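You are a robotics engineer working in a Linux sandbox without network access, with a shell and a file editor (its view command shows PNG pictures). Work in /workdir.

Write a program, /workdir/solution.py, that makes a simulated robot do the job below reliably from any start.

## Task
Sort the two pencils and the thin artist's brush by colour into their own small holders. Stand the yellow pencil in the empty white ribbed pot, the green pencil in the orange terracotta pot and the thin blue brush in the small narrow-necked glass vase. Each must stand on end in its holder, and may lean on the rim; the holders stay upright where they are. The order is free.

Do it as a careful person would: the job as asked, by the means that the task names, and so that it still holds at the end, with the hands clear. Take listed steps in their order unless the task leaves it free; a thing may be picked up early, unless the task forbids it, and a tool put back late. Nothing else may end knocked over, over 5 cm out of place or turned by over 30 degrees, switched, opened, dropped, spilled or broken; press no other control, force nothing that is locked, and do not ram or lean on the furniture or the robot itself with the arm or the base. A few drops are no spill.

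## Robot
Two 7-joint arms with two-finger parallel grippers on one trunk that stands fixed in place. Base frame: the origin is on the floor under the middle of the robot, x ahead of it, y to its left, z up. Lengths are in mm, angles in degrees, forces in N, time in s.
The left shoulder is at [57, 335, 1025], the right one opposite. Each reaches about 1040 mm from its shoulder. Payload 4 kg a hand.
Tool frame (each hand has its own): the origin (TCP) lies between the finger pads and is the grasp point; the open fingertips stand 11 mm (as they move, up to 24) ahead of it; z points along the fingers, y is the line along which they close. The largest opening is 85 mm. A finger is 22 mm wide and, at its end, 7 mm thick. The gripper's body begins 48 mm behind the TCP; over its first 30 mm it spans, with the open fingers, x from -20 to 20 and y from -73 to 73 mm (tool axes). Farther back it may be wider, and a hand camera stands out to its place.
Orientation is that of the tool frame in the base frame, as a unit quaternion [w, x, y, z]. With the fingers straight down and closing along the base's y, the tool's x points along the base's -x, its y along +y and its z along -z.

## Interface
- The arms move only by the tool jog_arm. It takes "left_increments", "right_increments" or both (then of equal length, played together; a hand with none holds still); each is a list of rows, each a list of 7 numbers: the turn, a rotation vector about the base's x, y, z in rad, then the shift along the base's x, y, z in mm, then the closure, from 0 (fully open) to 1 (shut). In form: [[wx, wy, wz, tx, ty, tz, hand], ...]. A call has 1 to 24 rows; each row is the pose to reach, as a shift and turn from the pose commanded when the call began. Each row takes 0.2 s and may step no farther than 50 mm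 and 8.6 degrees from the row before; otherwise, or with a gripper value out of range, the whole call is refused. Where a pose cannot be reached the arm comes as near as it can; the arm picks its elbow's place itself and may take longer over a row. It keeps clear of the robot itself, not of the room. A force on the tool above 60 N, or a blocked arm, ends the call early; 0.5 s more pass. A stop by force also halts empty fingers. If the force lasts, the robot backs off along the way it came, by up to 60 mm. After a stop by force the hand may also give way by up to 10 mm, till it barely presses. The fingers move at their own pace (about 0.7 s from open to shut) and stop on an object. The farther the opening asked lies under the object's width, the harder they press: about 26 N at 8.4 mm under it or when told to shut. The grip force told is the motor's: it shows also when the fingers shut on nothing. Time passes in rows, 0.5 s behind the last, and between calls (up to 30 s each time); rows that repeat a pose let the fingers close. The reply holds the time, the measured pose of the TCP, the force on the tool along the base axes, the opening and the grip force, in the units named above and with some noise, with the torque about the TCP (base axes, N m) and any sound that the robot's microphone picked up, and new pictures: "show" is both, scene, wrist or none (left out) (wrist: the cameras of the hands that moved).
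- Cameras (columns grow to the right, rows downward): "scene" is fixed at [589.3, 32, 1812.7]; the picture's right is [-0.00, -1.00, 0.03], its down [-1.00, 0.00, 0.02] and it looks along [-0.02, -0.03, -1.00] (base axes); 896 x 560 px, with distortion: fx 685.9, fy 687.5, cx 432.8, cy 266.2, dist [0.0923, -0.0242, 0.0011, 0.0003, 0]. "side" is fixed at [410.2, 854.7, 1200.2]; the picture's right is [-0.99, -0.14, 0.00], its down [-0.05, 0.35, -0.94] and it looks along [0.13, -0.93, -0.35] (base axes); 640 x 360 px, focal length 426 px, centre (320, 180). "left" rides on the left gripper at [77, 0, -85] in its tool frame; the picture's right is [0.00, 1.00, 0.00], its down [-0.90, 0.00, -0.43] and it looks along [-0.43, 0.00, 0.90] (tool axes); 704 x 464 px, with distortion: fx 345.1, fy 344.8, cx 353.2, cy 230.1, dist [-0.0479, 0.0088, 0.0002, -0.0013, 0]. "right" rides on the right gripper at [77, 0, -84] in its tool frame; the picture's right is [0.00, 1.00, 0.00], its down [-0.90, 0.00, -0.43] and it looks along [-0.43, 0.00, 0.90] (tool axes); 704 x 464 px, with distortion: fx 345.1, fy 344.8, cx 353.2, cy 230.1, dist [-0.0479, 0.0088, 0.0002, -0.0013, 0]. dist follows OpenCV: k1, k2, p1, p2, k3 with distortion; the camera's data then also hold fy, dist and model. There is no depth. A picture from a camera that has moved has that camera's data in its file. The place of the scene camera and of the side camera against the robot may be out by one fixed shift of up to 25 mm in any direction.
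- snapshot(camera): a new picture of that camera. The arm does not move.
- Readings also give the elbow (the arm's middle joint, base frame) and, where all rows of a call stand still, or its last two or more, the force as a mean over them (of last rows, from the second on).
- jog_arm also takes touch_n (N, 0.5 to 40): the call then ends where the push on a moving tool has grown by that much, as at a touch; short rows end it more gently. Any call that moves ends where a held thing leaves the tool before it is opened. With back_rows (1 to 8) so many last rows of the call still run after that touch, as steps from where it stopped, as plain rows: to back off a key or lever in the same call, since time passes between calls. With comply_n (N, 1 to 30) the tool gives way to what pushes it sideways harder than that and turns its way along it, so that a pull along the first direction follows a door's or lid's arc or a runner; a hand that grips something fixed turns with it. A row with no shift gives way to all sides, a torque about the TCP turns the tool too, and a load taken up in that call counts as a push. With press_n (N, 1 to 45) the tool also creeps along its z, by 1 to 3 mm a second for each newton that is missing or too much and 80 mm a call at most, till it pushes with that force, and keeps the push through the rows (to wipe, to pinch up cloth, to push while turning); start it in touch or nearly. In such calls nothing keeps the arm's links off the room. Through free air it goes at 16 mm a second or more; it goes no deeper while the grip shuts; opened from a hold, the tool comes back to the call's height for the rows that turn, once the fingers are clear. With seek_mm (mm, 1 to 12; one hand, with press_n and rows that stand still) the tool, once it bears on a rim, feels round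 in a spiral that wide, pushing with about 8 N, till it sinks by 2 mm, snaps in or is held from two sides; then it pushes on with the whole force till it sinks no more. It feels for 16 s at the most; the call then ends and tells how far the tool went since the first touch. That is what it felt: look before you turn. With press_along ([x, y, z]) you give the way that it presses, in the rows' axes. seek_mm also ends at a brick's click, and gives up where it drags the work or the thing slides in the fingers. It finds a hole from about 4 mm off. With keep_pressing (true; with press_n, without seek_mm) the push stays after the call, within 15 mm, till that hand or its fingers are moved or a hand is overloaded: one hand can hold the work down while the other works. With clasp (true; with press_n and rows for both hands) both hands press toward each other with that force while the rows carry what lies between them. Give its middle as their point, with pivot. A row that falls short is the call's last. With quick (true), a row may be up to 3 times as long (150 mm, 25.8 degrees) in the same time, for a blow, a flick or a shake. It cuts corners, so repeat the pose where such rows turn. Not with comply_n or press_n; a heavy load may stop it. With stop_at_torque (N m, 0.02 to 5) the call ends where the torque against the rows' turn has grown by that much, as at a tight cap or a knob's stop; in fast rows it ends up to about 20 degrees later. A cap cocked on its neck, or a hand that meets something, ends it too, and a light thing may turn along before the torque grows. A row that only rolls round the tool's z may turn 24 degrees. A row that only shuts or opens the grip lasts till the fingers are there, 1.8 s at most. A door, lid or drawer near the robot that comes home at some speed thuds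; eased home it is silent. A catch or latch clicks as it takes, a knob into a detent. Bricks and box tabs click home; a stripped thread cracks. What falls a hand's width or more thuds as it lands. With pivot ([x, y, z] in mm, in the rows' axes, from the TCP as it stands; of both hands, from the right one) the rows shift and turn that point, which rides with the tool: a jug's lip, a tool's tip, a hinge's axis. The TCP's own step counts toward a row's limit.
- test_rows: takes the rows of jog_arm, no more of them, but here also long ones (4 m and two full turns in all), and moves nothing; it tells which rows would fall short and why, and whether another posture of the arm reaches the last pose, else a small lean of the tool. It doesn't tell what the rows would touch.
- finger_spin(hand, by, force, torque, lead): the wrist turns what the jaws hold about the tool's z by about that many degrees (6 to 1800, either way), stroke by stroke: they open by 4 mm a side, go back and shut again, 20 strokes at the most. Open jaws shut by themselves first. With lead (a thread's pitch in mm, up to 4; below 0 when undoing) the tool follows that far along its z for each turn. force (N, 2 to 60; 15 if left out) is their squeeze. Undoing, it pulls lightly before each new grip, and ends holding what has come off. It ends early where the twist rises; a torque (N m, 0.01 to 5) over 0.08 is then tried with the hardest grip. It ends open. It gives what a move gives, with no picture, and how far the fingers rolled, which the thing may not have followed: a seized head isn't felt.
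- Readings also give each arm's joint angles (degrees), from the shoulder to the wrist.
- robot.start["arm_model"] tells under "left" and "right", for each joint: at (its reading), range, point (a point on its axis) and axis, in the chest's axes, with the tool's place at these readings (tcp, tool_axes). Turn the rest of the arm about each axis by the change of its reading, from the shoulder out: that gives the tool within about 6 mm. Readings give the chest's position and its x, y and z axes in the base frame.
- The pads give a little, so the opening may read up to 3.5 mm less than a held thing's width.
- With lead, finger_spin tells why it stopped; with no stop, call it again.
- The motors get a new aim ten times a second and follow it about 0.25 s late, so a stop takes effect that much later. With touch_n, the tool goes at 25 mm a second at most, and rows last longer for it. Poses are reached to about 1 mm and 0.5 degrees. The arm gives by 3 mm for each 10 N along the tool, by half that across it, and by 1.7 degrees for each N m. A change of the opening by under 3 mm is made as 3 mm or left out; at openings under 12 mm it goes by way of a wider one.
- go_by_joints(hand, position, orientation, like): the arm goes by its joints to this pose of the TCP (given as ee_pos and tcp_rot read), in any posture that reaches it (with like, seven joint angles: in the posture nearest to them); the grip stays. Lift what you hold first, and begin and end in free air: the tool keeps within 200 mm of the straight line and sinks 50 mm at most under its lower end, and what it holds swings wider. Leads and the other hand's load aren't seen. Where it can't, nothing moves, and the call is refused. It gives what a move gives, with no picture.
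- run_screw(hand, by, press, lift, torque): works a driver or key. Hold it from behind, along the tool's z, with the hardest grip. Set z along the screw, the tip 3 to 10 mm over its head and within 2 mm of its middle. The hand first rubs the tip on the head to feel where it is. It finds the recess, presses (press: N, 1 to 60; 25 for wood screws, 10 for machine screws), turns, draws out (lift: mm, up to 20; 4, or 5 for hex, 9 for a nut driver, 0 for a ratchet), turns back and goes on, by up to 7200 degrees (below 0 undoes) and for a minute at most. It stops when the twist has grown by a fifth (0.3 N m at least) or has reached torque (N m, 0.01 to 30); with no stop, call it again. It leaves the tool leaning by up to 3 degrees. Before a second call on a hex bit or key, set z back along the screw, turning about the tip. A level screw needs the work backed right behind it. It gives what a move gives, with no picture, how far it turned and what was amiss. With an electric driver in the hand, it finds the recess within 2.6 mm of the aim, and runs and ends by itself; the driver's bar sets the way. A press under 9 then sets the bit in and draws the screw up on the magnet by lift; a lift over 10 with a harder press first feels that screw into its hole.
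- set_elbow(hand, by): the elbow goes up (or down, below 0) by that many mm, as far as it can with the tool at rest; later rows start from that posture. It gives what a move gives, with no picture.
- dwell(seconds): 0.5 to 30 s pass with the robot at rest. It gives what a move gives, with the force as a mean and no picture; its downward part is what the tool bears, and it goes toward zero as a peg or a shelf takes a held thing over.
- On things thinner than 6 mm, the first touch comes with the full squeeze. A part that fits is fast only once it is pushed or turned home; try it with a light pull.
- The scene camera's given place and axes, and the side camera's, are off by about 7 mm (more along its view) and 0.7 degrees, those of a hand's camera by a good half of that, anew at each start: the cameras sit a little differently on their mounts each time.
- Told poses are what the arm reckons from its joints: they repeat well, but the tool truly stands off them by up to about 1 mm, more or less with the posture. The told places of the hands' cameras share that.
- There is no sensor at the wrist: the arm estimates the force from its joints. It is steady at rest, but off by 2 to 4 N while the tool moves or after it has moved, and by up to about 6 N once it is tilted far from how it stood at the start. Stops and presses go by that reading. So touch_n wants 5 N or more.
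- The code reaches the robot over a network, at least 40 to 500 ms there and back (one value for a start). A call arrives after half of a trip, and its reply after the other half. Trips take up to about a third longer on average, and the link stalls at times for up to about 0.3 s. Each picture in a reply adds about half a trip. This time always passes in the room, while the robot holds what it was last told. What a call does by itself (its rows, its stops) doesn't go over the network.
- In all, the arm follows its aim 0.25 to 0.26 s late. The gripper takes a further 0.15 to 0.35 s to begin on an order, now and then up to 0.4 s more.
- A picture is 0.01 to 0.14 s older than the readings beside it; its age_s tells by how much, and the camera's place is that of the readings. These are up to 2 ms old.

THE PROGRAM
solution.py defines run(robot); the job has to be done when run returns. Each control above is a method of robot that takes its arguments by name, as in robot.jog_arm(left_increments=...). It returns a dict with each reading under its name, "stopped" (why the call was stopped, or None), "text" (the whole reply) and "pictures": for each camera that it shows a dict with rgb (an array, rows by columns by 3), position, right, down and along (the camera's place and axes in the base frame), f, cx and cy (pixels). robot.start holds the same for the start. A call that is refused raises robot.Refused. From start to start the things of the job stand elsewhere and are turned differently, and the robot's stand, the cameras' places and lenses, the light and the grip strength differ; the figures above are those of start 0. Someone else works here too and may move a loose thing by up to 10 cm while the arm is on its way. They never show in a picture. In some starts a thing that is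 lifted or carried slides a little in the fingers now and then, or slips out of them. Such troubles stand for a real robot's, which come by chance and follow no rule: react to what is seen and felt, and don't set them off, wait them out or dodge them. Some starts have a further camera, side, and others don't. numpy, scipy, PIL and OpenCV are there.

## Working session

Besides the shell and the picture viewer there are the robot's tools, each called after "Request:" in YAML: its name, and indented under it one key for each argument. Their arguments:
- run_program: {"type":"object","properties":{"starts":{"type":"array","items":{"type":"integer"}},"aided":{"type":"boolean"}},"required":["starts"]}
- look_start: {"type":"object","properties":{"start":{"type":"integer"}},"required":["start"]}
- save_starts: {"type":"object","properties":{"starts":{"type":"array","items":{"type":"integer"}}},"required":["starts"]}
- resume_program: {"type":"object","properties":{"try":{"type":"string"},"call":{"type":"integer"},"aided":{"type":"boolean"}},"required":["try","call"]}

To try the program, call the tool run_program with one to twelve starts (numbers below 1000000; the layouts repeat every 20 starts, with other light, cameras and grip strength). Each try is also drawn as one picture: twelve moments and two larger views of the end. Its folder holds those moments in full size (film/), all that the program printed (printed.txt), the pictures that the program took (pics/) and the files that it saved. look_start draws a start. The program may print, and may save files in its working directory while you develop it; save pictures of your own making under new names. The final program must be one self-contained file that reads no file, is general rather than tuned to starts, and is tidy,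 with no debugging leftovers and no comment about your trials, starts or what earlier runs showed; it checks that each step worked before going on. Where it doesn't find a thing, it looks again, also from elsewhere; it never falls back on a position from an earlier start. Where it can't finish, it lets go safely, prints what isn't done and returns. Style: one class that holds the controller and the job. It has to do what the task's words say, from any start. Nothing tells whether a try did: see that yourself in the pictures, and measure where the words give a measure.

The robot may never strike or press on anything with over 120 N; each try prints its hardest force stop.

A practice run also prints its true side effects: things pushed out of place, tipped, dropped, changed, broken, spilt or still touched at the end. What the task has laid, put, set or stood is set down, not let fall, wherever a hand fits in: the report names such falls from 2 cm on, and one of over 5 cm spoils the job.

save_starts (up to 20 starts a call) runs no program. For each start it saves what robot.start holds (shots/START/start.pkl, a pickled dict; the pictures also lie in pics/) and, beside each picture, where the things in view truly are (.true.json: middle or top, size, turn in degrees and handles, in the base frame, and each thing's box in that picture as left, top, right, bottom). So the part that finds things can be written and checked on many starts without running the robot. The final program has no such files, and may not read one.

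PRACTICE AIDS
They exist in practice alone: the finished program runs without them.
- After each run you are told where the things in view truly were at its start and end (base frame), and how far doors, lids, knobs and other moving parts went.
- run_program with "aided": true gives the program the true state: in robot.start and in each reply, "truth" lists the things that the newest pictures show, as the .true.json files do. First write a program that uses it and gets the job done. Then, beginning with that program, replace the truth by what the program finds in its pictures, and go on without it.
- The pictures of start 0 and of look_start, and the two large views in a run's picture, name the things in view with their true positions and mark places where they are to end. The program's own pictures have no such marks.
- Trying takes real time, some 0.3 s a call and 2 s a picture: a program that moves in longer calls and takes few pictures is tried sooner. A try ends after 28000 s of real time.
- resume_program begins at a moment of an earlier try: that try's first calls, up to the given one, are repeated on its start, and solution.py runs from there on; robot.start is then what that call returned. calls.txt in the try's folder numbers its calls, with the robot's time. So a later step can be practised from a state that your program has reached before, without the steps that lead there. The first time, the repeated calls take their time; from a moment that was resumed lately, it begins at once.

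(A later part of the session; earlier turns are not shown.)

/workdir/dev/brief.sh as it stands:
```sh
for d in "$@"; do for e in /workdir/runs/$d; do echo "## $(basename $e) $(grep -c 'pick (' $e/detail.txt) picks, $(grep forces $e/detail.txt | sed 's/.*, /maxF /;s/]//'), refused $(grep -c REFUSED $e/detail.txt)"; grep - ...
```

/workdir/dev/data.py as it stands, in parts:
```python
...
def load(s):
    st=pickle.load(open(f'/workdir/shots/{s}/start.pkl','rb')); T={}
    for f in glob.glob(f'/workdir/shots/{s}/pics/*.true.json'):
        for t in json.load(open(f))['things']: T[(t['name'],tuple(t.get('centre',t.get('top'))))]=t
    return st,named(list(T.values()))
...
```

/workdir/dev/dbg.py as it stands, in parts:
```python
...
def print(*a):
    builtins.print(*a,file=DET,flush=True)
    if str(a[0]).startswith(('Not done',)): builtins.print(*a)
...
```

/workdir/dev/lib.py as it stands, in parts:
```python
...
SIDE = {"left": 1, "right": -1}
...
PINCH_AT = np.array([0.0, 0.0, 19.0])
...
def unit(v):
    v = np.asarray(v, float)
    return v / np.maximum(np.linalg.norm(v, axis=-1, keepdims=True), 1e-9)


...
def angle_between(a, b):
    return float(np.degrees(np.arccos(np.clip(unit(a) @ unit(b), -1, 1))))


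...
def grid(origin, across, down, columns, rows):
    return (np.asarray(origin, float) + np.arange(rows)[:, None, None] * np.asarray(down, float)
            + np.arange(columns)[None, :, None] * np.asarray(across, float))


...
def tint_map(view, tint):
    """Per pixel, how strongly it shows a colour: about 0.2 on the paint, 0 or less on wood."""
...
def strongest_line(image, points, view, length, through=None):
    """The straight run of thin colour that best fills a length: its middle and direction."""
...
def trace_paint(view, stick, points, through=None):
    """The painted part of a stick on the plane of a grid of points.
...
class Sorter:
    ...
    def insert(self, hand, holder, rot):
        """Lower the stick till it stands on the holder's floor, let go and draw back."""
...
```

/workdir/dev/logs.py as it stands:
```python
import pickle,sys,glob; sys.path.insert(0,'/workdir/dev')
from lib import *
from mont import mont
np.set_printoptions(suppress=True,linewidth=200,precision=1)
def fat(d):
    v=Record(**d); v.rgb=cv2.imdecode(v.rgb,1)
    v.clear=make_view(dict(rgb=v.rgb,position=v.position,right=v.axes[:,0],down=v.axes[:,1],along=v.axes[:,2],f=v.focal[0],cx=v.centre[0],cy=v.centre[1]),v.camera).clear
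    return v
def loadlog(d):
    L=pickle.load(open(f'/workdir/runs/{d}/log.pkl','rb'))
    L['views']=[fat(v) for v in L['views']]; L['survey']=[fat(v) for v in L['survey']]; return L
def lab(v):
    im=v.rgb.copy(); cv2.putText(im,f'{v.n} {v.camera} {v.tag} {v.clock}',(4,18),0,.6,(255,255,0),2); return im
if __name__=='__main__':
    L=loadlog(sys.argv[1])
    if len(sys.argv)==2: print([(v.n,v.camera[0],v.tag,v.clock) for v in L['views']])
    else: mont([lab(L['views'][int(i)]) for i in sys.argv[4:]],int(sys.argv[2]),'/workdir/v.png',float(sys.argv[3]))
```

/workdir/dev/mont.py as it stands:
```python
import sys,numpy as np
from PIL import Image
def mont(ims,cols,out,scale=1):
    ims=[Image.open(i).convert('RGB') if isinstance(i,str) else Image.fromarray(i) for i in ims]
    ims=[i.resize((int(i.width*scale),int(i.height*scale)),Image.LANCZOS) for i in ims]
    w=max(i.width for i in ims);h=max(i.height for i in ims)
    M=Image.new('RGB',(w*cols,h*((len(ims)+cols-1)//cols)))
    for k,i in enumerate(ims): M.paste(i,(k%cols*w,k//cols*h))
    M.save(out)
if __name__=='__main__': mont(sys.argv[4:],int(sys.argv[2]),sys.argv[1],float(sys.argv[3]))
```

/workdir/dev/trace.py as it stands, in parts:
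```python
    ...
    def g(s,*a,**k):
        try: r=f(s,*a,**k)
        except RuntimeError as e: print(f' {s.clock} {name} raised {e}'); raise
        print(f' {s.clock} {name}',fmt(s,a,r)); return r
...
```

Request:
run_program:
  starts: [129,122,110,112,116,118,119,128]
  aided: false

```text
start 129: the program ran to its end; ended at 1014 s after 433 calls; force stops 0; side effects: art brush was dropped, not set down; picture: runs/027_start129/film.png
truly, at the start (base frame, mm): pencil middle [575.0, 160.0, 764.0], turned 116.0 degrees; ribbed pot middle [965.0, -18.0, 807.0], turned 8.0 degrees; pencil middle [547.0, -18.0, 764.0], turned -180.0 degrees; spare pot top [778.0, 137.0, 767.0], turned -111.0 degrees; art brush middle [541.0, -200.0, 765.0], turned 110.0 degrees; bud vase top [688.0, -15.0, 772.0], turned 74.0 degrees; small moss ball middle [695.0, 335.0, 850.0], turned -90.0 degrees; moss crumb middle [664.0, 253.0, 763.0], turned -22.0 degrees; moss crumb middle [682.0, 203.0, 764.0], turned -59.0 degrees; bud vase middle [688.0, -15.0, 835.0], turned 74.0 degrees; moss crumb middle [690.0, 265.0, 764.0], turned 2.0 degrees; grey pot middle [695.0, 335.0, 791.0], turned -90.0 degrees; moss crumb middle [720.0, 244.0, 764.0], turned -75.0 degrees; terracotta pot middle [778.0, 137.0, 809.0], turned -111.0 degrees
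truly, at the end (base frame, mm): pencil middle [972.0, -63.0, 852.0], turned -84.0 degrees; ribbed pot middle [965.0, -18.0, 807.0], turned 8.0 degrees; pencil middle [822.0, 119.0, 852.0], turned -24.0 degrees; spare pot top [778.0, 137.0, 767.0], turned -111.0 degrees; art brush middle [843.0, 110.0, 765.0], turned 37.0 degrees; bud vase top [688.0, -15.0, 772.0], turned 74.0 degrees; hand vacuum power button middle [716.0, 533.0, 912.0], slid to -0.0 (shut 0.0, open 2.0)
truly, parts that move: hand vacuum power button slides from 0 (shut) to 2 (open) mm: -0 at the start, -0 to -0 on the way, -0 at the end; specimen scale tare button slides from 0 (shut) to 2 (open) mm: -0 at the start, -0 to -0 on the way, -0 at the end; ink pad lid turns from 0 (shut) to 172 (open) degrees: 172 at the start, 172 to 172 on the way, 172 at the end; fossils drawer slides from 0 (shut) to 150 (open) mm: 0 at the start, 0 to 0 on the way, 0 at the end; shells drawer slides from 0 (shut) to 150 (open) mm: 0 at the start, 0 to 0 on the way, 0 at the end; labels drawer slides from 0 (shut) to 150 (open) mm: 0 at the start, 0 to 0 on the way, 0 at the end; keys drawer slides from 0 (shut) to 150 (open) mm: 0 at the start, 0 to 0 on the way, 0 at the end
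Not done: the blue brush does not stand in the glass vase.

start 122: the program ran to its end; ended at 377 s after 184 calls; force stops 0; side effects: none; picture: runs/027_start122/film.png
truly, at the start (base frame, mm): pencil middle [641.0, 99.0, 764.0], turned -119.0 degrees; ribbed pot middle [846.0, 71.0, 807.0], turned -91.0 degrees; pencil middle [486.0, -14.0, 764.0], turned 112.0 degrees; spare pot top [680.0, -94.0, 767.0], turned -57.0 degrees; art brush middle [538.0, -224.0, 765.0], turned 95.0 degrees; bud vase top [635.0, -254.0, 772.0], turned 108.0 degrees; bud vase middle [635.0, -254.0, 835.0], turned 108.0 degrees; terracotta pot middle [680.0, -94.0, 809.0], turned -57.0 degrees; rubber stamp middle [725.0, -370.0, 799.0], turned -90.0 degrees; small moss ball middle [745.0, 285.0, 850.0], turned -90.0 degrees; moss crumb middle [714.0, 203.0, 763.0], turned -22.0 degrees; moss crumb middle [732.0, 153.0, 764.0], turned -59.0 degrees
truly, at the end (base frame, mm): pencil middle [861.0, 28.0, 852.0], turned -70.0 degrees; ribbed pot middle [846.0, 71.0, 807.0], turned -91.0 degrees; pencil middle [725.0, -78.0, 851.0], turned 31.0 degrees; spare pot top [680.0, -94.0, 767.0], turned -57.0 degrees; art brush middle [634.0, -255.0, 885.0], turned 118.0 degrees; bud vase top [635.0, -254.0, 772.0], turned 108.0 degrees; hand vacuum power button middle [766.0, 483.0, 912.0], slid to -0.0 (shut 0.0, open 2.0)
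truly, parts that move: hand vacuum power button slides from 0 (shut) to 2 (open) mm: -0 at the start, -0 to -0 on the way, -0 at the end; ink pad lid turns from 0 (shut) to 172 (open) degrees: 172 at the start, 172 to 172 on the way, 172 at the end; specimen scale tare button slides from 0 (shut) to 2 (open) mm: -0 at the start, -0 to -0 on the way, -0 at the end

start 110: the program ran to its end; ended at 360 s after 155 calls; force stops 0; side effects: none; picture: runs/027_start110/film.png
truly, at the start (base frame, mm): pencil middle [470.0, 322.0, 764.0], turned 175.0 degrees; ribbed pot middle [961.0, 36.0, 807.0], turned -3.0 degrees; pencil middle [451.0, 129.0, 764.0], turned -27.0 degrees; spare pot top [730.0, 0.0, 767.0], turned -90.0 degrees; art brush middle [549.0, 13.0, 765.0], turned 24.0 degrees; bud vase top [459.0, -246.0, 772.0], turned 35.0 degrees; small moss ball middle [695.0, 385.0, 850.0], turned -90.0 degrees; moss crumb middle [664.0, 303.0, 763.0], turned -22.0 degrees; grey pot middle [695.0, 385.0, 791.0], turned -90.0 degrees; moss crumb middle [682.0, 253.0, 764.0], turned -59.0 degrees; moss crumb middle [690.0, 315.0, 764.0], turned 2.0 degrees; bud vase middle [459.0, -246.0, 835.0], turned 35.0 degrees; moss crumb middle [720.0, 294.0, 764.0], turned -75.0 degrees; hand vacuum power button middle [716.0, 583.0, 912.0], slid to -0.0 (shut 0.0, open 2.0); moss crumb middle [742.0, 329.0, 764.0], turned 8.0 degrees
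truly, at the end (base frame, mm): pencil middle [987.0, -2.0, 851.0], turned -54.0 degrees; ribbed pot middle [961.0, 36.0, 807.0], turned -3.0 degrees; pencil middle [777.0, -12.0, 852.0], turned -8.0 degrees; spare pot top [730.0, 0.0, 767.0], turned -90.0 degrees; art brush middle [458.0, -246.0, 885.0], turned -84.0 degrees; bud vase top [459.0, -246.0, 772.0], turned 35.0 degrees; hand vacuum power button middle [716.0, 583.0, 912.0], slid to -0.0 (shut 0.0, open 2.0); small moss ball middle [695.0, 385.0, 850.0], turned -90.0 degrees
truly, parts that move: hand vacuum power button slides from 0 (shut) to 2 (open) mm: -0 at the start, -0 to -0 on the way, -0 at the end; specimen scale tare button slides from 0 (shut) to 2 (open) mm: -0 at the start, -0 to -0 on the way, -0 at the end; left table drawer slides from 0 (shut) to 290 (open) mm: 0 at the start, 0 to 0 on the way, 0 at the end; ink pad lid turns from 0 (shut) to 172 (open) degrees: 172 at the start, 172 to 172 on the way, 172 at the end; fossils drawer slides from 0 (shut) to 150 (open) mm: 0 at the start, 0 to 0 on the way, 0 at the end; shells drawer slides from 0 (shut) to 150 (open) mm: 0 at the start, 0 to 0 on the way, 0 at the end; labels drawer slides from 0 (shut) to 150 (open) mm: 0 at the start, 0 to 0 on the way, 0 at the end; keys drawer slides from 0 (shut) to 150 (open) mm: 0 at the start, 0 to 0 on the way, 0 at the end

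start 112: the program ran to its end; ended at 363 s after 158 calls; force stops 0; side effects: none; picture: runs/027_start112/film.png
truly, at the start (base frame, mm): pencil middle [624.0, 207.0, 764.0], turned 86.0 degrees; ribbed pot middle [761.0, 127.0, 807.0], turned 0.0 degrees; pencil middle [504.0, 122.0, 764.0], turned 1.0 degrees; spare pot top [735.0, -25.0, 767.0], turned 7.0 degrees; art brush middle [531.0, 43.0, 765.0], turned 10.0 degrees; bud vase top [532.0, -308.0, 772.0], turned 115.0 degrees; bud vase middle [532.0, -308.0, 835.0], turned 115.0 degrees; small moss ball middle [695.0, 385.0, 850.0], turned -90.0 degrees; moss crumb middle [682.0, 253.0, 764.0], turned -59.0 degrees; moss crumb middle [664.0, 303.0, 763.0], turned -22.0 degrees; moss crumb middle [690.0, 315.0, 764.0], turned 2.0 degrees; rubber stamp middle [675.0, -270.0, 799.0], turned -90.0 degrees; grey pot middle [695.0, 385.0, 791.0], turned -90.0 degrees; moss crumb middle [720.0, 294.0, 764.0], turned -75.0 degrees
truly, at the end (base frame, mm): pencil middle [804.0, 142.0, 851.0], turned 14.0 degrees; ribbed pot middle [761.0, 127.0, 807.0], turned 0.0 degrees; pencil middle [778.0, -45.0, 852.0], turned -24.0 degrees; spare pot top [735.0, -25.0, 767.0], turned 7.0 degrees; art brush middle [532.0, -307.0, 885.0], turned -17.0 degrees; bud vase top [532.0, -308.0, 772.0], turned 115.0 degrees; hand vacuum power button middle [716.0, 583.0, 912.0], slid to -0.0 (shut 0.0, open 2.0); bud vase middle [532.0, -308.0, 835.0], turned 115.0 degrees; small moss ball middle [695.0, 385.0, 850.0], turned -90.0 degrees
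truly, parts that move: hand vacuum power button slides from 0 (shut) to 2 (open) mm: -0 at the start, -0 to -0 on the way, -0 at the end; specimen scale tare button slides from 0 (shut) to 2 (open) mm: -0 at the start, -0 to -0 on the way, -0 at the end; ink pad lid turns from 0 (shut) to 172 (open) degrees: 172 at the start, 172 to 172 on the way, 172 at the end; fossils drawer slides from 0 (shut) to 150 (open) mm: 0 at the start, 0 to 0 on the way, 0 at the end

start 116: the program ran to its end; ended at 364 s after 155 calls; force stops 0; side effects: none; picture: runs/027_start116/film.png
truly, at the start (base frame, mm): pencil middle [486.0, 195.0, 764.0], turned 148.0 degrees; ribbed pot middle [818.0, 242.0, 807.0], turned -79.0 degrees; pencil middle [530.0, 100.0, 764.0], turned 0.0 degrees; spare pot top [792.0, 77.0, 767.0], turned -117.0 degrees; art brush middle [450.0, -11.0, 765.0], turned 134.0 degrees; bud vase top [515.0, -207.0, 772.0], turned 123.0 degrees; bud vase middle [515.0, -207.0, 835.0], turned 123.0 degrees; small moss ball middle [695.0, 385.0, 850.0], turned -90.0 degrees; rubber stamp middle [675.0, -270.0, 799.0], turned -90.0 degrees; moss crumb middle [664.0, 303.0, 763.0], turned -22.0 degrees; grey pot middle [695.0, 385.0, 791.0], turned -90.0 degrees; moss crumb middle [682.0, 253.0, 764.0], turned -59.0 degrees; moss crumb middle [690.0, 315.0, 764.0], turned 2.0 degrees; hand vacuum power button middle [716.0, 583.0, 912.0], slid to -0.0 (shut 0.0, open 2.0); moss crumb middle [720.0, 294.0, 764.0], turned -75.0 degrees; moss crumb middle [742.0, 329.0, 764.0], turned 8.0 degrees
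truly, at the end (base frame, mm): pencil middle [862.0, 231.0, 851.0], turned -9.0 degrees; ribbed pot middle [818.0, 242.0, 807.0], turned -79.0 degrees; pencil middle [832.0, 103.0, 851.0], turned 29.0 degrees; spare pot top [792.0, 77.0, 767.0], turned -117.0 degrees; art brush middle [515.0, -209.0, 885.0], turned 113.0 degrees; bud vase top [515.0, -207.0, 772.0], turned 123.0 degrees; hand vacuum power button middle [716.0, 583.0, 912.0], slid to -0.0 (shut 0.0, open 2.0); small moss ball middle [695.0, 385.0, 850.0], turned -90.0 degrees
truly, parts that move: hand vacuum power button slides from 0 (shut) to 2 (open) mm: -0 at the start, -0 to -0 on the way, -0 at the end; specimen scale tare button slides from 0 (shut) to 2 (open) mm: -0 at the start, -0 to -0 on the way, -0 at the end; ink pad lid turns from 0 (shut) to 172 (open) degrees: 172 at the start, 172 to 172 on the way, 172 at the end; fossils drawer slides from 0 (shut) to 150 (open) mm: 0 at the start, 0 to 0 on the way, 0 at the end

start 118: the program ran to its end; ended at 333 s after 151 calls; force stops 0; side effects: none; picture: runs/027_start118/film.png
truly, at the start (base frame, mm): pencil middle [543.0, 173.0, 764.0], turned -70.0 degrees; ribbed pot middle [1015.0, 29.0, 807.0], turned 79.0 degrees; pencil middle [464.0, 96.0, 764.0], turned -104.0 degrees; spare pot top [685.0, -194.0, 767.0], turned 83.0 degrees; art brush middle [580.0, -80.0, 765.0], turned 0.0 degrees; bud vase top [548.0, -210.0, 772.0], turned -157.0 degrees; bud vase middle [548.0, -210.0, 835.0], turned -157.0 degrees; small moss ball middle [745.0, 335.0, 850.0], turned -90.0 degrees; terracotta pot middle [685.0, -194.0, 809.0], turned 83.0 degrees; moss crumb middle [714.0, 253.0, 763.0],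 turned -22.0 degrees; moss crumb middle [732.0, 203.0, 764.0], turned -59.0 degrees
truly, at the end (base frame, mm): pencil middle [994.0, -12.0, 852.0], turned -114.0 degrees; ribbed pot middle [1015.0, 29.0, 807.0], turned 80.0 degrees; pencil middle [733.0, -188.0, 851.0], turned 5.0 degrees; spare pot top [685.0, -194.0, 767.0], turned 83.0 degrees; art brush middle [547.0, -210.0, 885.0], turned 46.0 degrees; bud vase top [548.0, -210.0, 772.0], turned -157.0 degrees; hand vacuum power button middle [766.0, 533.0, 912.0], slid to -0.0 (shut 0.0, open 2.0)
truly, parts that move: hand vacuum power button slides from 0 (shut) to 2 (open) mm: -0 at the start, -0 to -0 on the way, -0 at the end; ink pad lid turns from 0 (shut) to 172 (open) degrees: 172 at the start, 172 to 172 on the way, 172 at the end; fossils drawer slides from 0 (shut) to 150 (open) mm: 0 at the start, 0 to 0 on the way, 0 at the end; labels drawer slides from 0 (shut) to 150 (open) mm: 0 at the start, 0 to 0 on the way, 0 at the end; shells drawer slides from 0 (shut) to 150 (open) mm: 0 at the start, 0 to 0 on the way, 0 at the end; desk lamp switch slides from 0 (shut) to 2 (open) mm: -0 at the start, -0 to -0 on the way, -0 at the end; keys drawer slides from 0 (shut) to 150 (open) mm: 0 at the start, 0 to 0 on the way, 0 at the end; specimen scale tare button slides from 0 (shut) to 2 (open) mm: -0 at the start, -0 to -0 on the way, -0 at the end

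start 119: the program ran to its end; ended at 432 s after 188 calls; force stops 0; side effects: none; picture: runs/027_start119/film.png
truly, at the start (base frame, mm): pencil middle [565.0, 210.0, 764.0], turned 66.0 degrees; ribbed pot middle [966.0, -36.0, 807.0], turned 174.0 degrees; pencil middle [438.0, 7.0, 764.0], turned 134.0 degrees; spare pot top [658.0, -2.0, 767.0], turned 71.0 degrees; art brush middle [530.0, -130.0, 765.0], turned 0.0 degrees; bud vase top [499.0, -218.0, 772.0], turned 106.0 degrees; small moss ball middle [695.0, 285.0, 850.0], turned -90.0 degrees; bud vase middle [499.0, -218.0, 835.0], turned 106.0 degrees; moss crumb middle [664.0, 203.0, 763.0], turned -22.0 degrees; terracotta pot middle [658.0, -2.0, 809.0], turned 71.0 degrees; moss crumb middle [682.0, 153.0, 764.0], turned -59.0 degrees; moss crumb middle [690.0, 215.0, 764.0], turned 2.0 degrees; grey pot middle [695.0, 285.0, 791.0], turned -90.0 degrees; moss crumb middle [720.0, 194.0, 764.0], turned -75.0 degrees; moss crumb middle [742.0, 229.0, 764.0], turned 8.0 degrees
truly, at the end (base frame, mm): pencil middle [948.0, -77.0, 849.0], turned 63.0 degrees; ribbed pot middle [966.0, -37.0, 807.0], turned 174.0 degrees; pencil middle [697.0, 24.0, 851.0], turned 41.0 degrees; spare pot top [658.0, -2.0, 767.0], turned 71.0 degrees; art brush middle [499.0, -217.0, 885.0], turned -18.0 degrees; bud vase top [499.0, -218.0, 772.0], turned 106.0 degrees; hand vacuum power button middle [716.0, 483.0, 912.0], slid to -0.0 (shut 0.0, open 2.0)
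truly, parts that move: hand vacuum power button slides from 0 (shut) to 2 (open) mm: -0 at the start, -0 to -0 on the way, -0 at the end; specimen scale tare button slides from 0 (shut) to 2 (open) mm: -0 at the start, -0 to -0 on the way, -0 at the end; ink pad lid turns from 0 (shut) to 172 (open) degrees: 172 at the start, 172 to 172 on the way, 172 at the end; fossils drawer slides from 0 (shut) to 150 (open) mm: 0 at the start, 0 to 0 on the way, 0 at the end; labels drawer slides from 0 (shut) to 150 (open) mm: 0 at the start, 0 to 0 on the way, 0 at the end; shells drawer slides from 0 (shut) to 150 (open) mm: 0 at the start, 0 to 0 on the way, 0 at the end; desk lamp switch slides from 0 (shut) to 2 (open) mm: -0 at the start, -0 to -0 on the way, -0 at the end; keys drawer slides from 0 (shut) to 150 (open) mm: 0 at the start, 0 to 0 on the way, 0 at the end

start 128: the program ran to its end; ended at 411 s after 168 calls; force stops 0; side effects: none; picture: runs/027_start128/film.png
truly, at the start (base frame, mm): pencil middle [467.0, 185.0, 764.0], turned 42.0 degrees; ribbed pot middle [719.0, 35.0, 807.0], turned 87.0 degrees; pencil middle [458.0, -3.0, 764.0], turned -108.0 degrees; spare pot top [680.0, -100.0, 767.0], turned -90.0 degrees; art brush middle [570.0, -184.0, 765.0], turned 98.0 degrees; bud vase top [519.0, -469.0, 772.0], turned -50.0 degrees; small moss ball middle [645.0, 285.0, 850.0], turned -90.0 degrees; moss crumb middle [614.0, 203.0, 763.0], turned -22.0 degrees; moss crumb middle [632.0, 153.0, 764.0], turned -59.0 degrees; moss crumb middle [640.0, 215.0, 764.0], turned 2.0 degrees; grey pot middle [645.0, 285.0, 791.0], turned -90.0 degrees; moss crumb middle [670.0, 194.0, 764.0], turned -75.0 degrees; moss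 crumb middle [692.0, 229.0, 764.0], turned 8.0 degrees; terracotta pot middle [680.0, -100.0, 809.0], turned -90.0 degrees
truly, at the end (base frame, mm): pencil middle [758.0, 59.0, 851.0], turned 28.0 degrees; ribbed pot middle [719.0, 35.0, 807.0], turned 87.0 degrees; pencil middle [719.0, -129.0, 852.0], turned -32.0 degrees; spare pot top [680.0, -100.0, 767.0], turned -90.0 degrees; art brush middle [519.0, -470.0, 884.0], turned 4.0 degrees; bud vase top [519.0, -469.0, 772.0], turned -50.0 degrees; hand vacuum power button middle [666.0, 483.0, 912.0], slid to -0.0 (shut 0.0, open 2.0); bud vase middle [519.0, -469.0, 835.0], turned -50.0 degrees; hand vacuum middle [660.0, 563.0, 836.0], turned -86.0 degrees; small moss ball middle [645.0, 285.0, 850.0], turned -90.0 degrees
truly, parts that move: hand vacuum power button slides from 0 (shut) to 2 (open) mm: -0 at the start, -0 to -0 on the way, -0 at the end; ink pad lid turns from 0 (shut) to 172 (open) degrees: 172 at the start, 172 to 172 on the way, 172 at the end; specimen scale tare button slides from 0 (shut) to 2 (open) mm: -0 at the start, -0 to -0 on the way, -0 at the end; Ferns book cover turns from 0 (shut) to 178 (open) degrees: -0 at the start, -0 to -0 on the way, -0 at the end
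```

```bash
cd /workdir; sh dev/brief.sh '027*'; grep -v "confirm\|check_rim" runs/027_start129/detail.txt | sed -n '/blue/,$p' | cut -c1-190 | head -48
```

```text
## 027_start110 4 picks, maxF 5.5, refused 0
      1 Trying again: the yellow pencil has slipped out of the fingers.
## 027_start112 3 picks, maxF 4.4, refused 0
      1 Trying again: the blue brush has slipped out of the fingers.
## 027_start116 3 picks, maxF 5.4, refused 0
      1 Trying again: the yellow pencil is not where it was seen.
## 027_start118 3 picks, maxF 5.3, refused 0
      1 Trying again: the yellow pencil is not where it was seen.
## 027_start119 3 picks, maxF 4.2, refused 0
## 027_start122 3 picks, maxF 6.2, refused 0
      1 Lining up again: the blue brush could not be lined up with the glass vase.
      1 Trying again: the yellow pencil has slipped out of the fingers.
      1 Trying again: the yellow pencil is not where it was seen.
## 027_start128 3 picks, maxF 5.1, refused 0
## 027_start129 4 picks, maxF 5.8, refused 0
      8 Lining up again: the blue brush could not be lined up with the glass vase.
      1 Not done: the blue brush does not stand in the glass vase.
      1 Trying again: nothing could be stood in the glass vase.
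      1 Trying again: the blue brush has slipped out of the fingers.
      1 Trying again: the yellow pencil is not where it was seen.
      7 Trying again: there is no way to grip the blue brush.
 400.9 locate_stick ('blue', '[ 540.4 -200.   764.6] 109.7 up -0')
 400.9 plan_pick [('r', 0, 20, 2.7), ('r', 0, 10, 2.9), ('r', 0, 30, 3.3), ('l', 0, 20, 3.3)]
 413.9 lower (-0.1, [0.3, -1.4, 1.6])
 419.7 pick ('right', 35.3, 'w=7.9 tip [-147.2   76.7] ang 70.0 mid [ 542.5 -203.3  864.1]')
 429.1 carry ('w=7.9 tip [-147.2   76.7] ang 70.0 mid [ 687.   -12.7 1051.2]', [0.86, 0.38, -0.34])
 432.6 measure_hold (False, 'w=7.9 tip [-147.2   76.7] ang 70.0 mid [ 687.   -12.8 1051.2]', [], 54)
Lining up again: the blue brush could not be lined up with the glass vase.
 442.1 carry ('w=7.9 tip [-147.2   76.7] ang 70.0 mid [ 687.4  -14.3 1050.9]', [0.94, 0.0, -0.34])
 445.6 measure_hold (False, 'w=7.9 tip [-147.2   76.7] ang 70.0 mid [ 687.6  -14.7 1051.1]', [], 57)
Lining up again: the blue brush could not be lined up with the glass vase.
 453.6 carry ('w=7.9 tip [-147.2   76.7] ang 70.0 mid [ 685.3  -19.3 1054.4]', [0.86, -0.38, -0.34])
 457.1 measure_hold (False, 'w=7.9 tip [-147.2   76.7] ang 70.0 mid [ 685.3  -18.7 1054.3]', [], 60)
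Lining up again: the blue brush could not be lined up with the glass vase.
 472.8 carry ('w=7.9 tip [-147.2   76.7] ang 70.0 mid [ 688.3  -15.3 1051.1]', [0.29, 0.89, -0.34])
 478.6 measure_hold (False, 'w=7.9 tip [-147.2   76.7] ang 70.0 mid [ 688.3  -15.4 1051.1]', [], 63)
Lining up again: the blue brush could not be lined up with the glass vase.
 488.3 carry ('w=7.9 tip [-147.2   76.7] ang 70.0 mid [ 686.4  -12.4 1050.7]', [-0.1, 0.93, -0.34])
 494.2 measure_hold (True, 'w=7.9 tip [-143.6   77.7] ang 69.9 mid [ 686.2  -10.6 1053.9]', [], 66)
 495.8 measure_hold (False, 'w=7.9 tip [-143.6   77.7] ang 69.9 mid [ 687.5  -14.5 1037.2]', [], 67)
Lining up again: the blue brush could not be lined up with the glass vase.
Trying again: nothing could be stood in the glass vase.
 502.9 plan_pick [('r', 0, 20, 2.5), ('l', 0, 20, 2.8), ('r', 0, 10, 2.9), ('l', 0, 10, 3.2)]
 502.9 plan_lay (220, [(array([480.1,   9.6, 786.3]), 0.8), (array([480.1,   9.6, 786.3]), 0.8)])
 518.0 lower (1.4, [0.0, -0.1, 1.1])
 550.0 close_views (array([778.7, 138.2, 857. ]), [73, 74])
 550.0 locate_stick ('blue', '[479.6 -39.  764.6] 89.9 up 0')
 550.0 plan_pick [('r', 0, 20, 2.7), ('l', 0, 20, 2.9), ('r', 0, 10, 3.0), ('r', 0, 30, 3.3)]
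 563.4 lower (0.1, [0.2, -1.3, 1.7])
 569.1 pick ('right', 35.7, 'w=7.9 tip [-147.2   76.7] ang 70.0 mid [480.9 -43.7 865.4]')
 578.8 carry ('w=7.9 tip [-147.2   76.7] ang 70.0 mid [ 686.5  -12.5 1050.8]', [0.86, 0.38, -0.34])
 582.3 measure_hold (False, 'w=7.9 tip [-147.2   76.7] ang 70.0 mid [ 686.5  -12.6 1051. ]', [], 77)
Lining up again: the blue brush could not be lined up with the glass vase.
 591.9 carry ('w=7.7 tip [-147.2   76.7] ang 70.0 mid [ 687.5  -14.3 1050.8]', [0.94, 0.0, -0.34])
 595.3 measure_hold (False, 'w=7.7 tip [-147.2   76.7] ang 70.0 mid [ 687.7  -14.7 1051.1]', [], 80)
Lining up again: the blue brush could not be lined up with the glass vase.
 603.1 carry ('w=7.7 tip [-147.2   76.7] ang 70.0 mid [ 685.8  -19.2 1054.4]', [0.86, -0.38, -0.34])
 606.6 measure_hold (True, 'w=7.7 tip [-146.2   71. ] ang 72.7 mid [ 686.3  -19.4 1057.1]', [], 83)
 608.2 measure_hold (False, 'w=7.7 tip [-146.2   71. ] ang 72.7 mid [ 687.7  -15.5 1036.7]', [], 84)
Lining up again: the blue brush could not be lined up with the glass vase.
   STOP 621.3 stopped (right hand): the held thing left the tool; the commanded pose is now the measured one
 621.3 carry raised the blue brush has slipped out of the fingers
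Trying again: the blue brush has slipped out of the fingers.
 647.3 close_views (array([778.7, 138.2, 857. ]), [90, 91])
 664.0 close_views (array([687.8, -15.7, 909. ]), [92, 93])
 681.1 close_views (array([742.8,  23.2, 820. ]), [94, 95])
 681.1 locate_stick ('blue', '[845.7 112.6 764.6] 37.9 up 0')
 681.1 plan_pick []
 681.1 plan_fetch (0, [])
```

View /workdir/runs/027_start129/film.png

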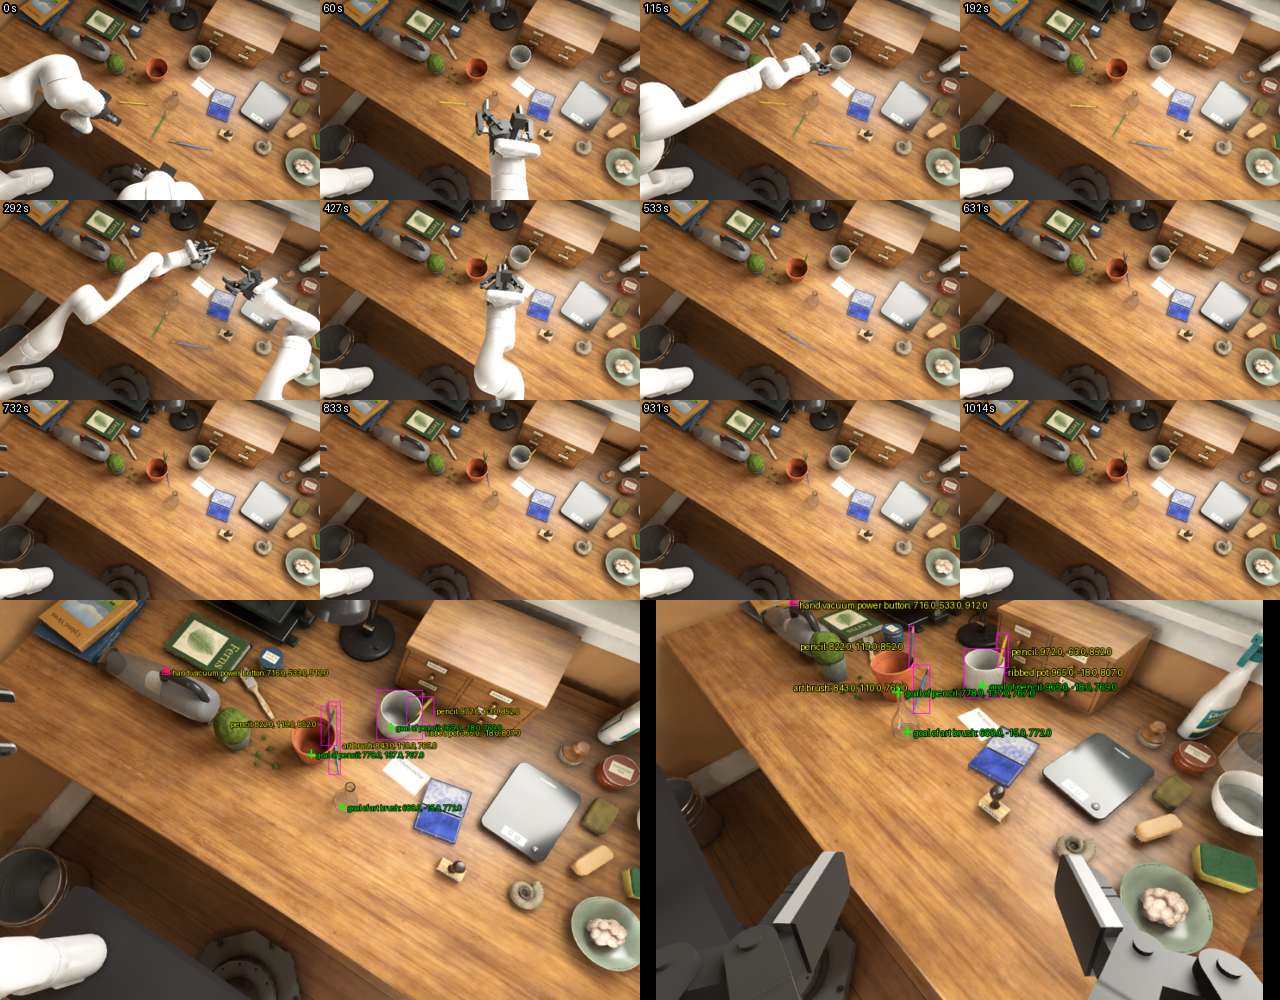

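```bash
cd /workdir; cat dev/holdview.py; python3 dev/logs.py 027_start129 3 0.66 54 57 60 63 67 84
```

```text
import sys; sys.path.insert(0,'/workdir/dev')
from logs import *
ims=[]
for a in sys.argv[1:]:
    d,ns=a.split(':'); V=loadlog(d)['views']
    for n in ns.split(','):
        v=V[int(n)]; h=[k for k in SIDE if v.held[k]][0]; H=v.held[h]; p,R=v.poses[h]
        w=R@H['way']; s=np.cross(R[:,1],w); tip=p+R@H['tip']
        pts=grid(tip+w*230-s*45,s*.5,-w*.5,180,600)
        rgb=sample(v,pts,v.rgb)[0]; t=sample(v,pts,tint_map(v,H['stick']['tint']))[0]
        t=np.dstack([np.uint8(np.clip((t+.15)/0.4,0,1)*255)]*3); im=np.hstack([rgb,t]); im[460,::4]=(255,0,0); ims.append(im)
cv2.imwrite('/workdir/v.png',np.hstack(ims)[...,::-1])
```

View /workdir/v.png

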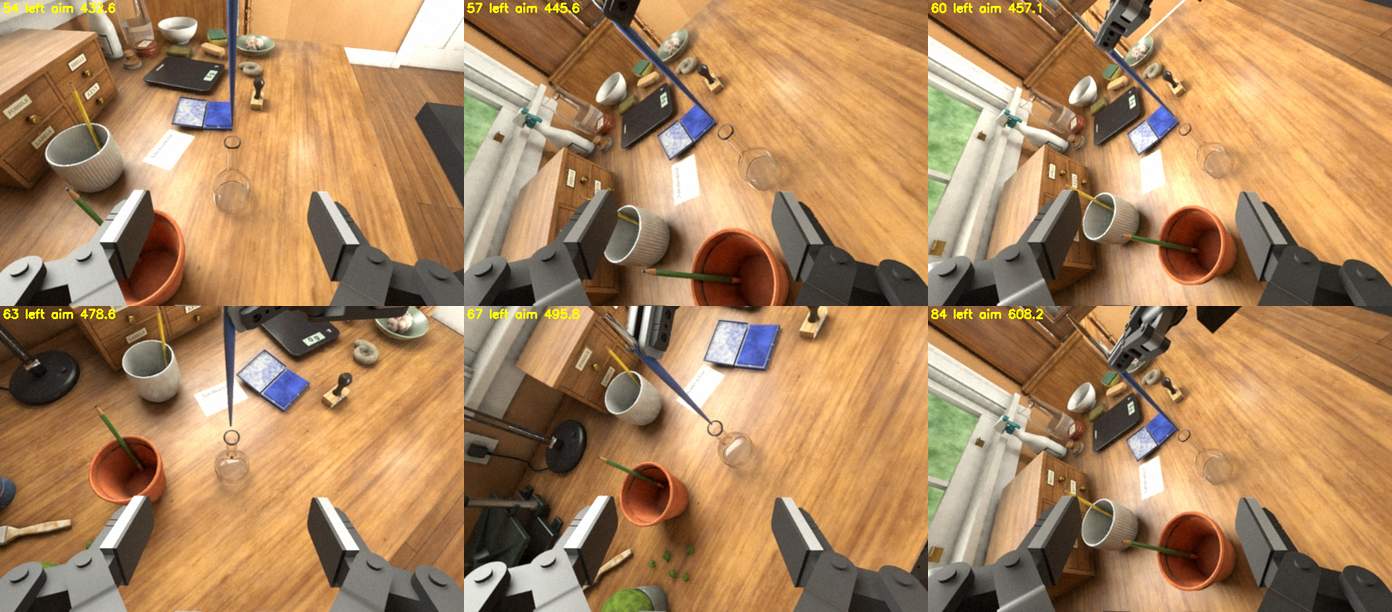

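```bash
cd /workdir; cat > dev/hd.py <<'E'
import sys; sys.path.insert(0,'/workdir/dev')
from logs import *
d,ns=sys.argv[1].split(':'); V=loadlog(d)['views']
for n in ns.split(','):
    v=V[int(n)]; h=[k for k in SIDE if v.held[k]][0]; H=Record(**v.held[h]); p,rot=v.poses[h]
    points = grid(p + rot @ (-230, 0, -130), rot[:, 2], rot[:, 0], 350, 240)
    print(n,'line',[(x-p*(i==0))@rot for i,x in enumerate(strongest_line(tint_map(v,'blue'),points,v,164.5,p+rot@PINCH_AT))])
    paint = trace_paint(v, H.stick, points, p + rot @ PINCH_AT)
    print('   ',paint and (((paint.ends-p)@rot).tolist(),paint.closed,paint.length,paint.cover),H.tip)
E
python3 dev/hd.py 027_start129:54,57,60,63,67,84 | sed 's/\([0-9]\.[0-9]\)[0-9]*\(e-[0-9]*\)\?/\1/g'; python3 dev/holdview.py 027_start129:54,60,63,67
```

```text
54 line [array([-86. ,  -0. ,  56.9]), array([ 0.9,  0. , -0.4])]
    ([[-107.0, -1.1, 63.4], [-13.7, -8.3, 30.3]], [np.False_, np.False_], np.float64(99.0), np.float64(1.0)) [-147.2    0.    76.7]
57 line [array([-75.9,  -0. ,  52.3]), array([ 0.9, -0. , -0.3])]
    ([[-112.2, 2.2, 64.9], [11.4, -7.8, 21.7]], [np.False_, np.False_], np.float64(131.0), np.float64(0.9)) [-147.2    0.    76.7]
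60 line [array([-84.8,  -0. ,  57.1]), array([ 0.9,  0. , -0.4])]
    ([[-118.7, -1.6, 67.6], [-11.3, -1.0, 29.3]], [np.False_, np.True_], np.float64(114.0), np.float64(0.9)) [-147.2    0.    76.7]
63 line [array([-74.9,  -0. ,  51.5]), array([ 0.9, -0. , -0.3])]
    ([[-80.1, -3.2, 53.0], [0.7, -5.2, 24.0]], [np.True_, np.False_], np.float64(86.0), np.float64(1.0)) [-147.2    0.    76.7]
67 line [array([-62.8,   0. ,  48.1]), array([ 0.9, -0. , -0.3])]
    ([[-80.3, 1.0, 53.9], [9.0, 9.8, 21.9]], [np.True_, np.True_], np.float64(95.0), np.float64(1.0)) [-143.6    0.    77.7]
84 line [array([-82.9,  -0. ,  53. ]), array([ 1. , -0. , -0.3])]
    ([[-98.5, -2.2, 56.5], [-10.7, -2.6, 28.9]], [np.False_, np.True_], np.float64(92.0), np.float64(1.0)) [-146.2   -0.    71. ]
```

View /workdir/v.png

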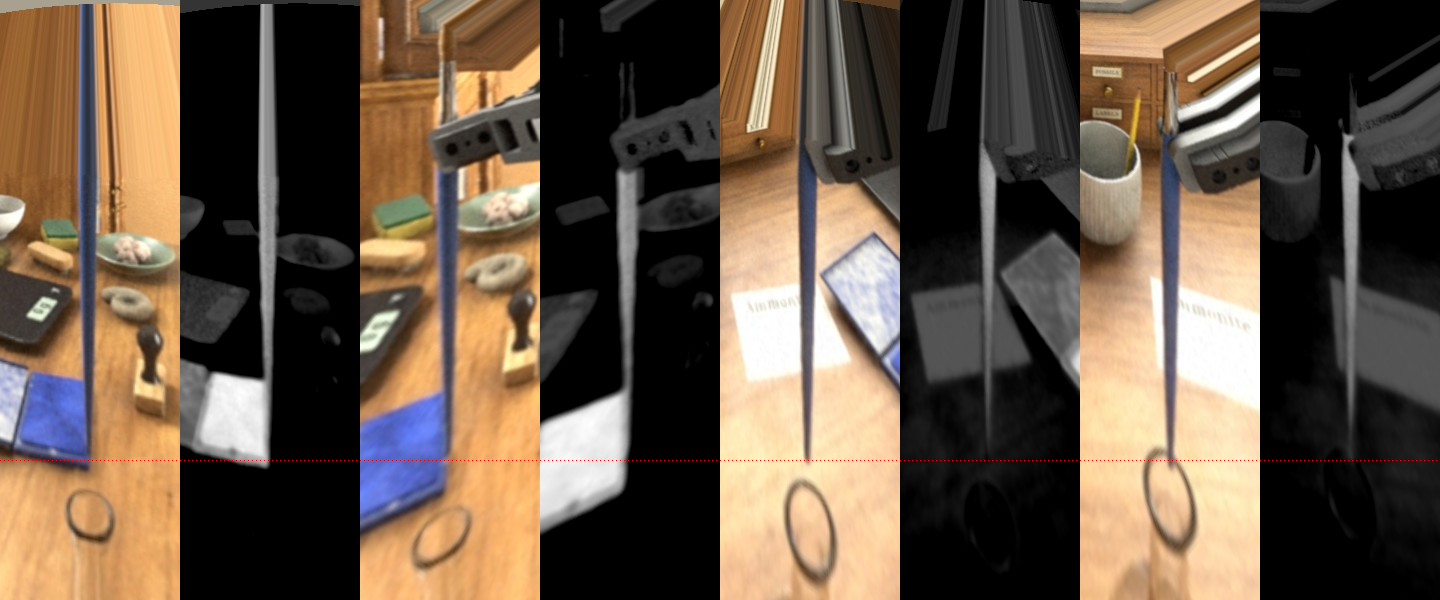

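```bash
cd /workdir; cat > dev/holdstat.py <<'E'
import sys,os; sys.path.insert(0,'/workdir/dev')
from logs import *
rows=[]
for pat in sys.argv[1:]:
  for d in sorted(glob.glob('/workdir/runs/'+pat)):
    if not os.path.exists(d+'/log.pkl'): continue
    L=pickle.load(open(d+'/log.pkl','rb'))
    for v in L['views']:
        if v['tag']!='aim': continue
        v=fat(v); h=[k for k in SIDE if v.held[k]][0]; H=Record(**v.held[h]); p,rot=v.poses[h]; stick=H.stick
        if not hasattr(H,'reach'): continue
        points = grid(p + rot @ (-230, 0, -130), rot[:, 2], rot[:, 0], 350, 240)
        paint = trace_paint(v, stick, points, p + rot @ PINCH_AT)
        if paint is None: rows.append((d[14:],v.n,stick['tint'],None)); continue
        ends = (paint.ends - p) @ rot; far = int(np.linalg.norm(ends - PINCH_AT, axis=1).argmax()); way = unit(ends[1 - far] - ends[far])
        bare = stick["length"] - stick["paint"][1] if H.flipped else stick["paint"][0]; tip=ends[far]-way*bare
        T=[np.array(t['centre']) for t in v.truth or [] if t['name'] in('pencil','art brush') and t['centre'][2]>900]
        tr=((T[0]-p)@rot) if T else None
        rows.append((d[14:],v.n,stick['tint'],dict(closed=bool(paint.closed[far]),length=paint.length,aside=np.linalg.norm(np.cross(PINCH_AT-tip,way)),extra=(PINCH_AT-tip)@way-H.reach,turn=angle_between(way,H.way),
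           true_extra=None if tr is None else (PINCH_AT-tr)@way+stick['length']/2-H.reach, lat=None if tr is None else np.cross(tr-tip,way)[1])))
pickle.dump(rows,open('/tmp/hold.pkl','wb'))
E
python3 dev/holdstat.py '01[5-9]*' '02*'; python3 - <<'E'
import pickle,numpy as np
np.set_printoptions(suppress=True,linewidth=200,precision=1)
R=pickle.load(open('/tmp/hold.pkl','rb')); print(len(R),'none',[r[:3] for r in R if r[3] is None])
for t in('yellow','green','blue'):
    X=[r for r in R if r[2]==t and r[3]]; g=lambda k,Y=X:np.array([r[3][k] for r in Y if r[3][k] is not None])
    P=[0,2,10,50,90,98,100]; print(t,len(X),'closed',g('closed').mean())
    for k in('length','aside','extra','true_extra','turn','lat'): print('  ',k,np.percentile(g(k),P))
    print('   open:',[(r[0],r[1],round(r[3]['length']),round(r[3]['extra']),round(r[3]['turn'],1)) for r in X if not r[3]['closed']][:25] if 1 else '')
E
```

```text
295 none []
yellow 90 closed 0.9888888888888889
   length [ 53.   93.6  98.  104.  124.  134.4 137. ]
   aside [0.  0.5 2.6 4.8 7.4 8.1 8.8]
   extra [-4.2 -3.8 -1.4  1.   3.6  5.6 76.4]
   true_extra [-25.4  -5.2  -3.7  -2.2  -0.3   1.1   1.2]
   turn [ 0.   0.   0.   0.2  0.9  1.5 58.8]
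   lat [-37.7  -3.7  -2.5  -0.5   1.2   1.8   1.8]
   open: [('016_start12', 22, 104, 2, 0.3)]
green 86 closed 1.0
   length [ 89.   92.8  96.  104.  120.  128.6 134. ]
   aside [2.5 3.1 3.8 5.2 6.3 7.4 8.7]
   extra [-15.   -9.8  -4.4  -2.5   1.9   4.7   7.5]
   true_extra [-5.3 -5.3 -4.7 -3.4 -1.3  4.1  4.2]
   turn [ 0.   0.   0.   0.2  0.8  1.9 17.4]
   lat [-2.4 -2.2 -1.1  0.   1.   1.8  2.1]
   open: []
blue 119 closed 0.8571428571428571
   length [ 86.   93.7 107.4 141.  159.  164.3 165. ]
   aside [0.9 1.  1.5 3.2 6.1 6.8 7.4]
   extra [-71.1 -50.1 -39.4  -5.4  -1.4  -1.    1.8]
   true_extra [-6.1 -5.9 -5.  -3.4 -1.3  0.   0.1]
   turn [0.  0.  0.  0.5 1.9 3.4 5.9]
   lat [-5.2 -5.1 -4.5 -0.9  1.1  1.9  2. ]
   open: [('018_start26', 34, 111, -32, 0.8), ('018_start26', 38, 105, -41, 0.1), ('018_start29', 44, 117, -22, 1.9), ('022_start26', 40, 108, -35, 1.2), ('022_start26', 44, 104, -43, 0.1), ('022_start42', 34, 136, -4, 1.1), ('022_start42', 37, 102, -45, 1.3), ('023_start103', 34, 98, -37, 1.2), ('023_start103', 37, 113, -37, 1.1), ('023_start108', 45, 93, -43, 1.5), ('027_start122', 52, 135, -6, 3.4), ('027_start129', 54, 99, -42, 0.5), ('027_start129', 57, 131, -37, 0.8), ('027_start129', 60, 114, -30, 0.4), ('027_start129', 77, 101, -41, 0.4), ('027_start129', 80, 129, -40, 2.9), ('027_start129', 84, 92, -53, 0.1)]
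```

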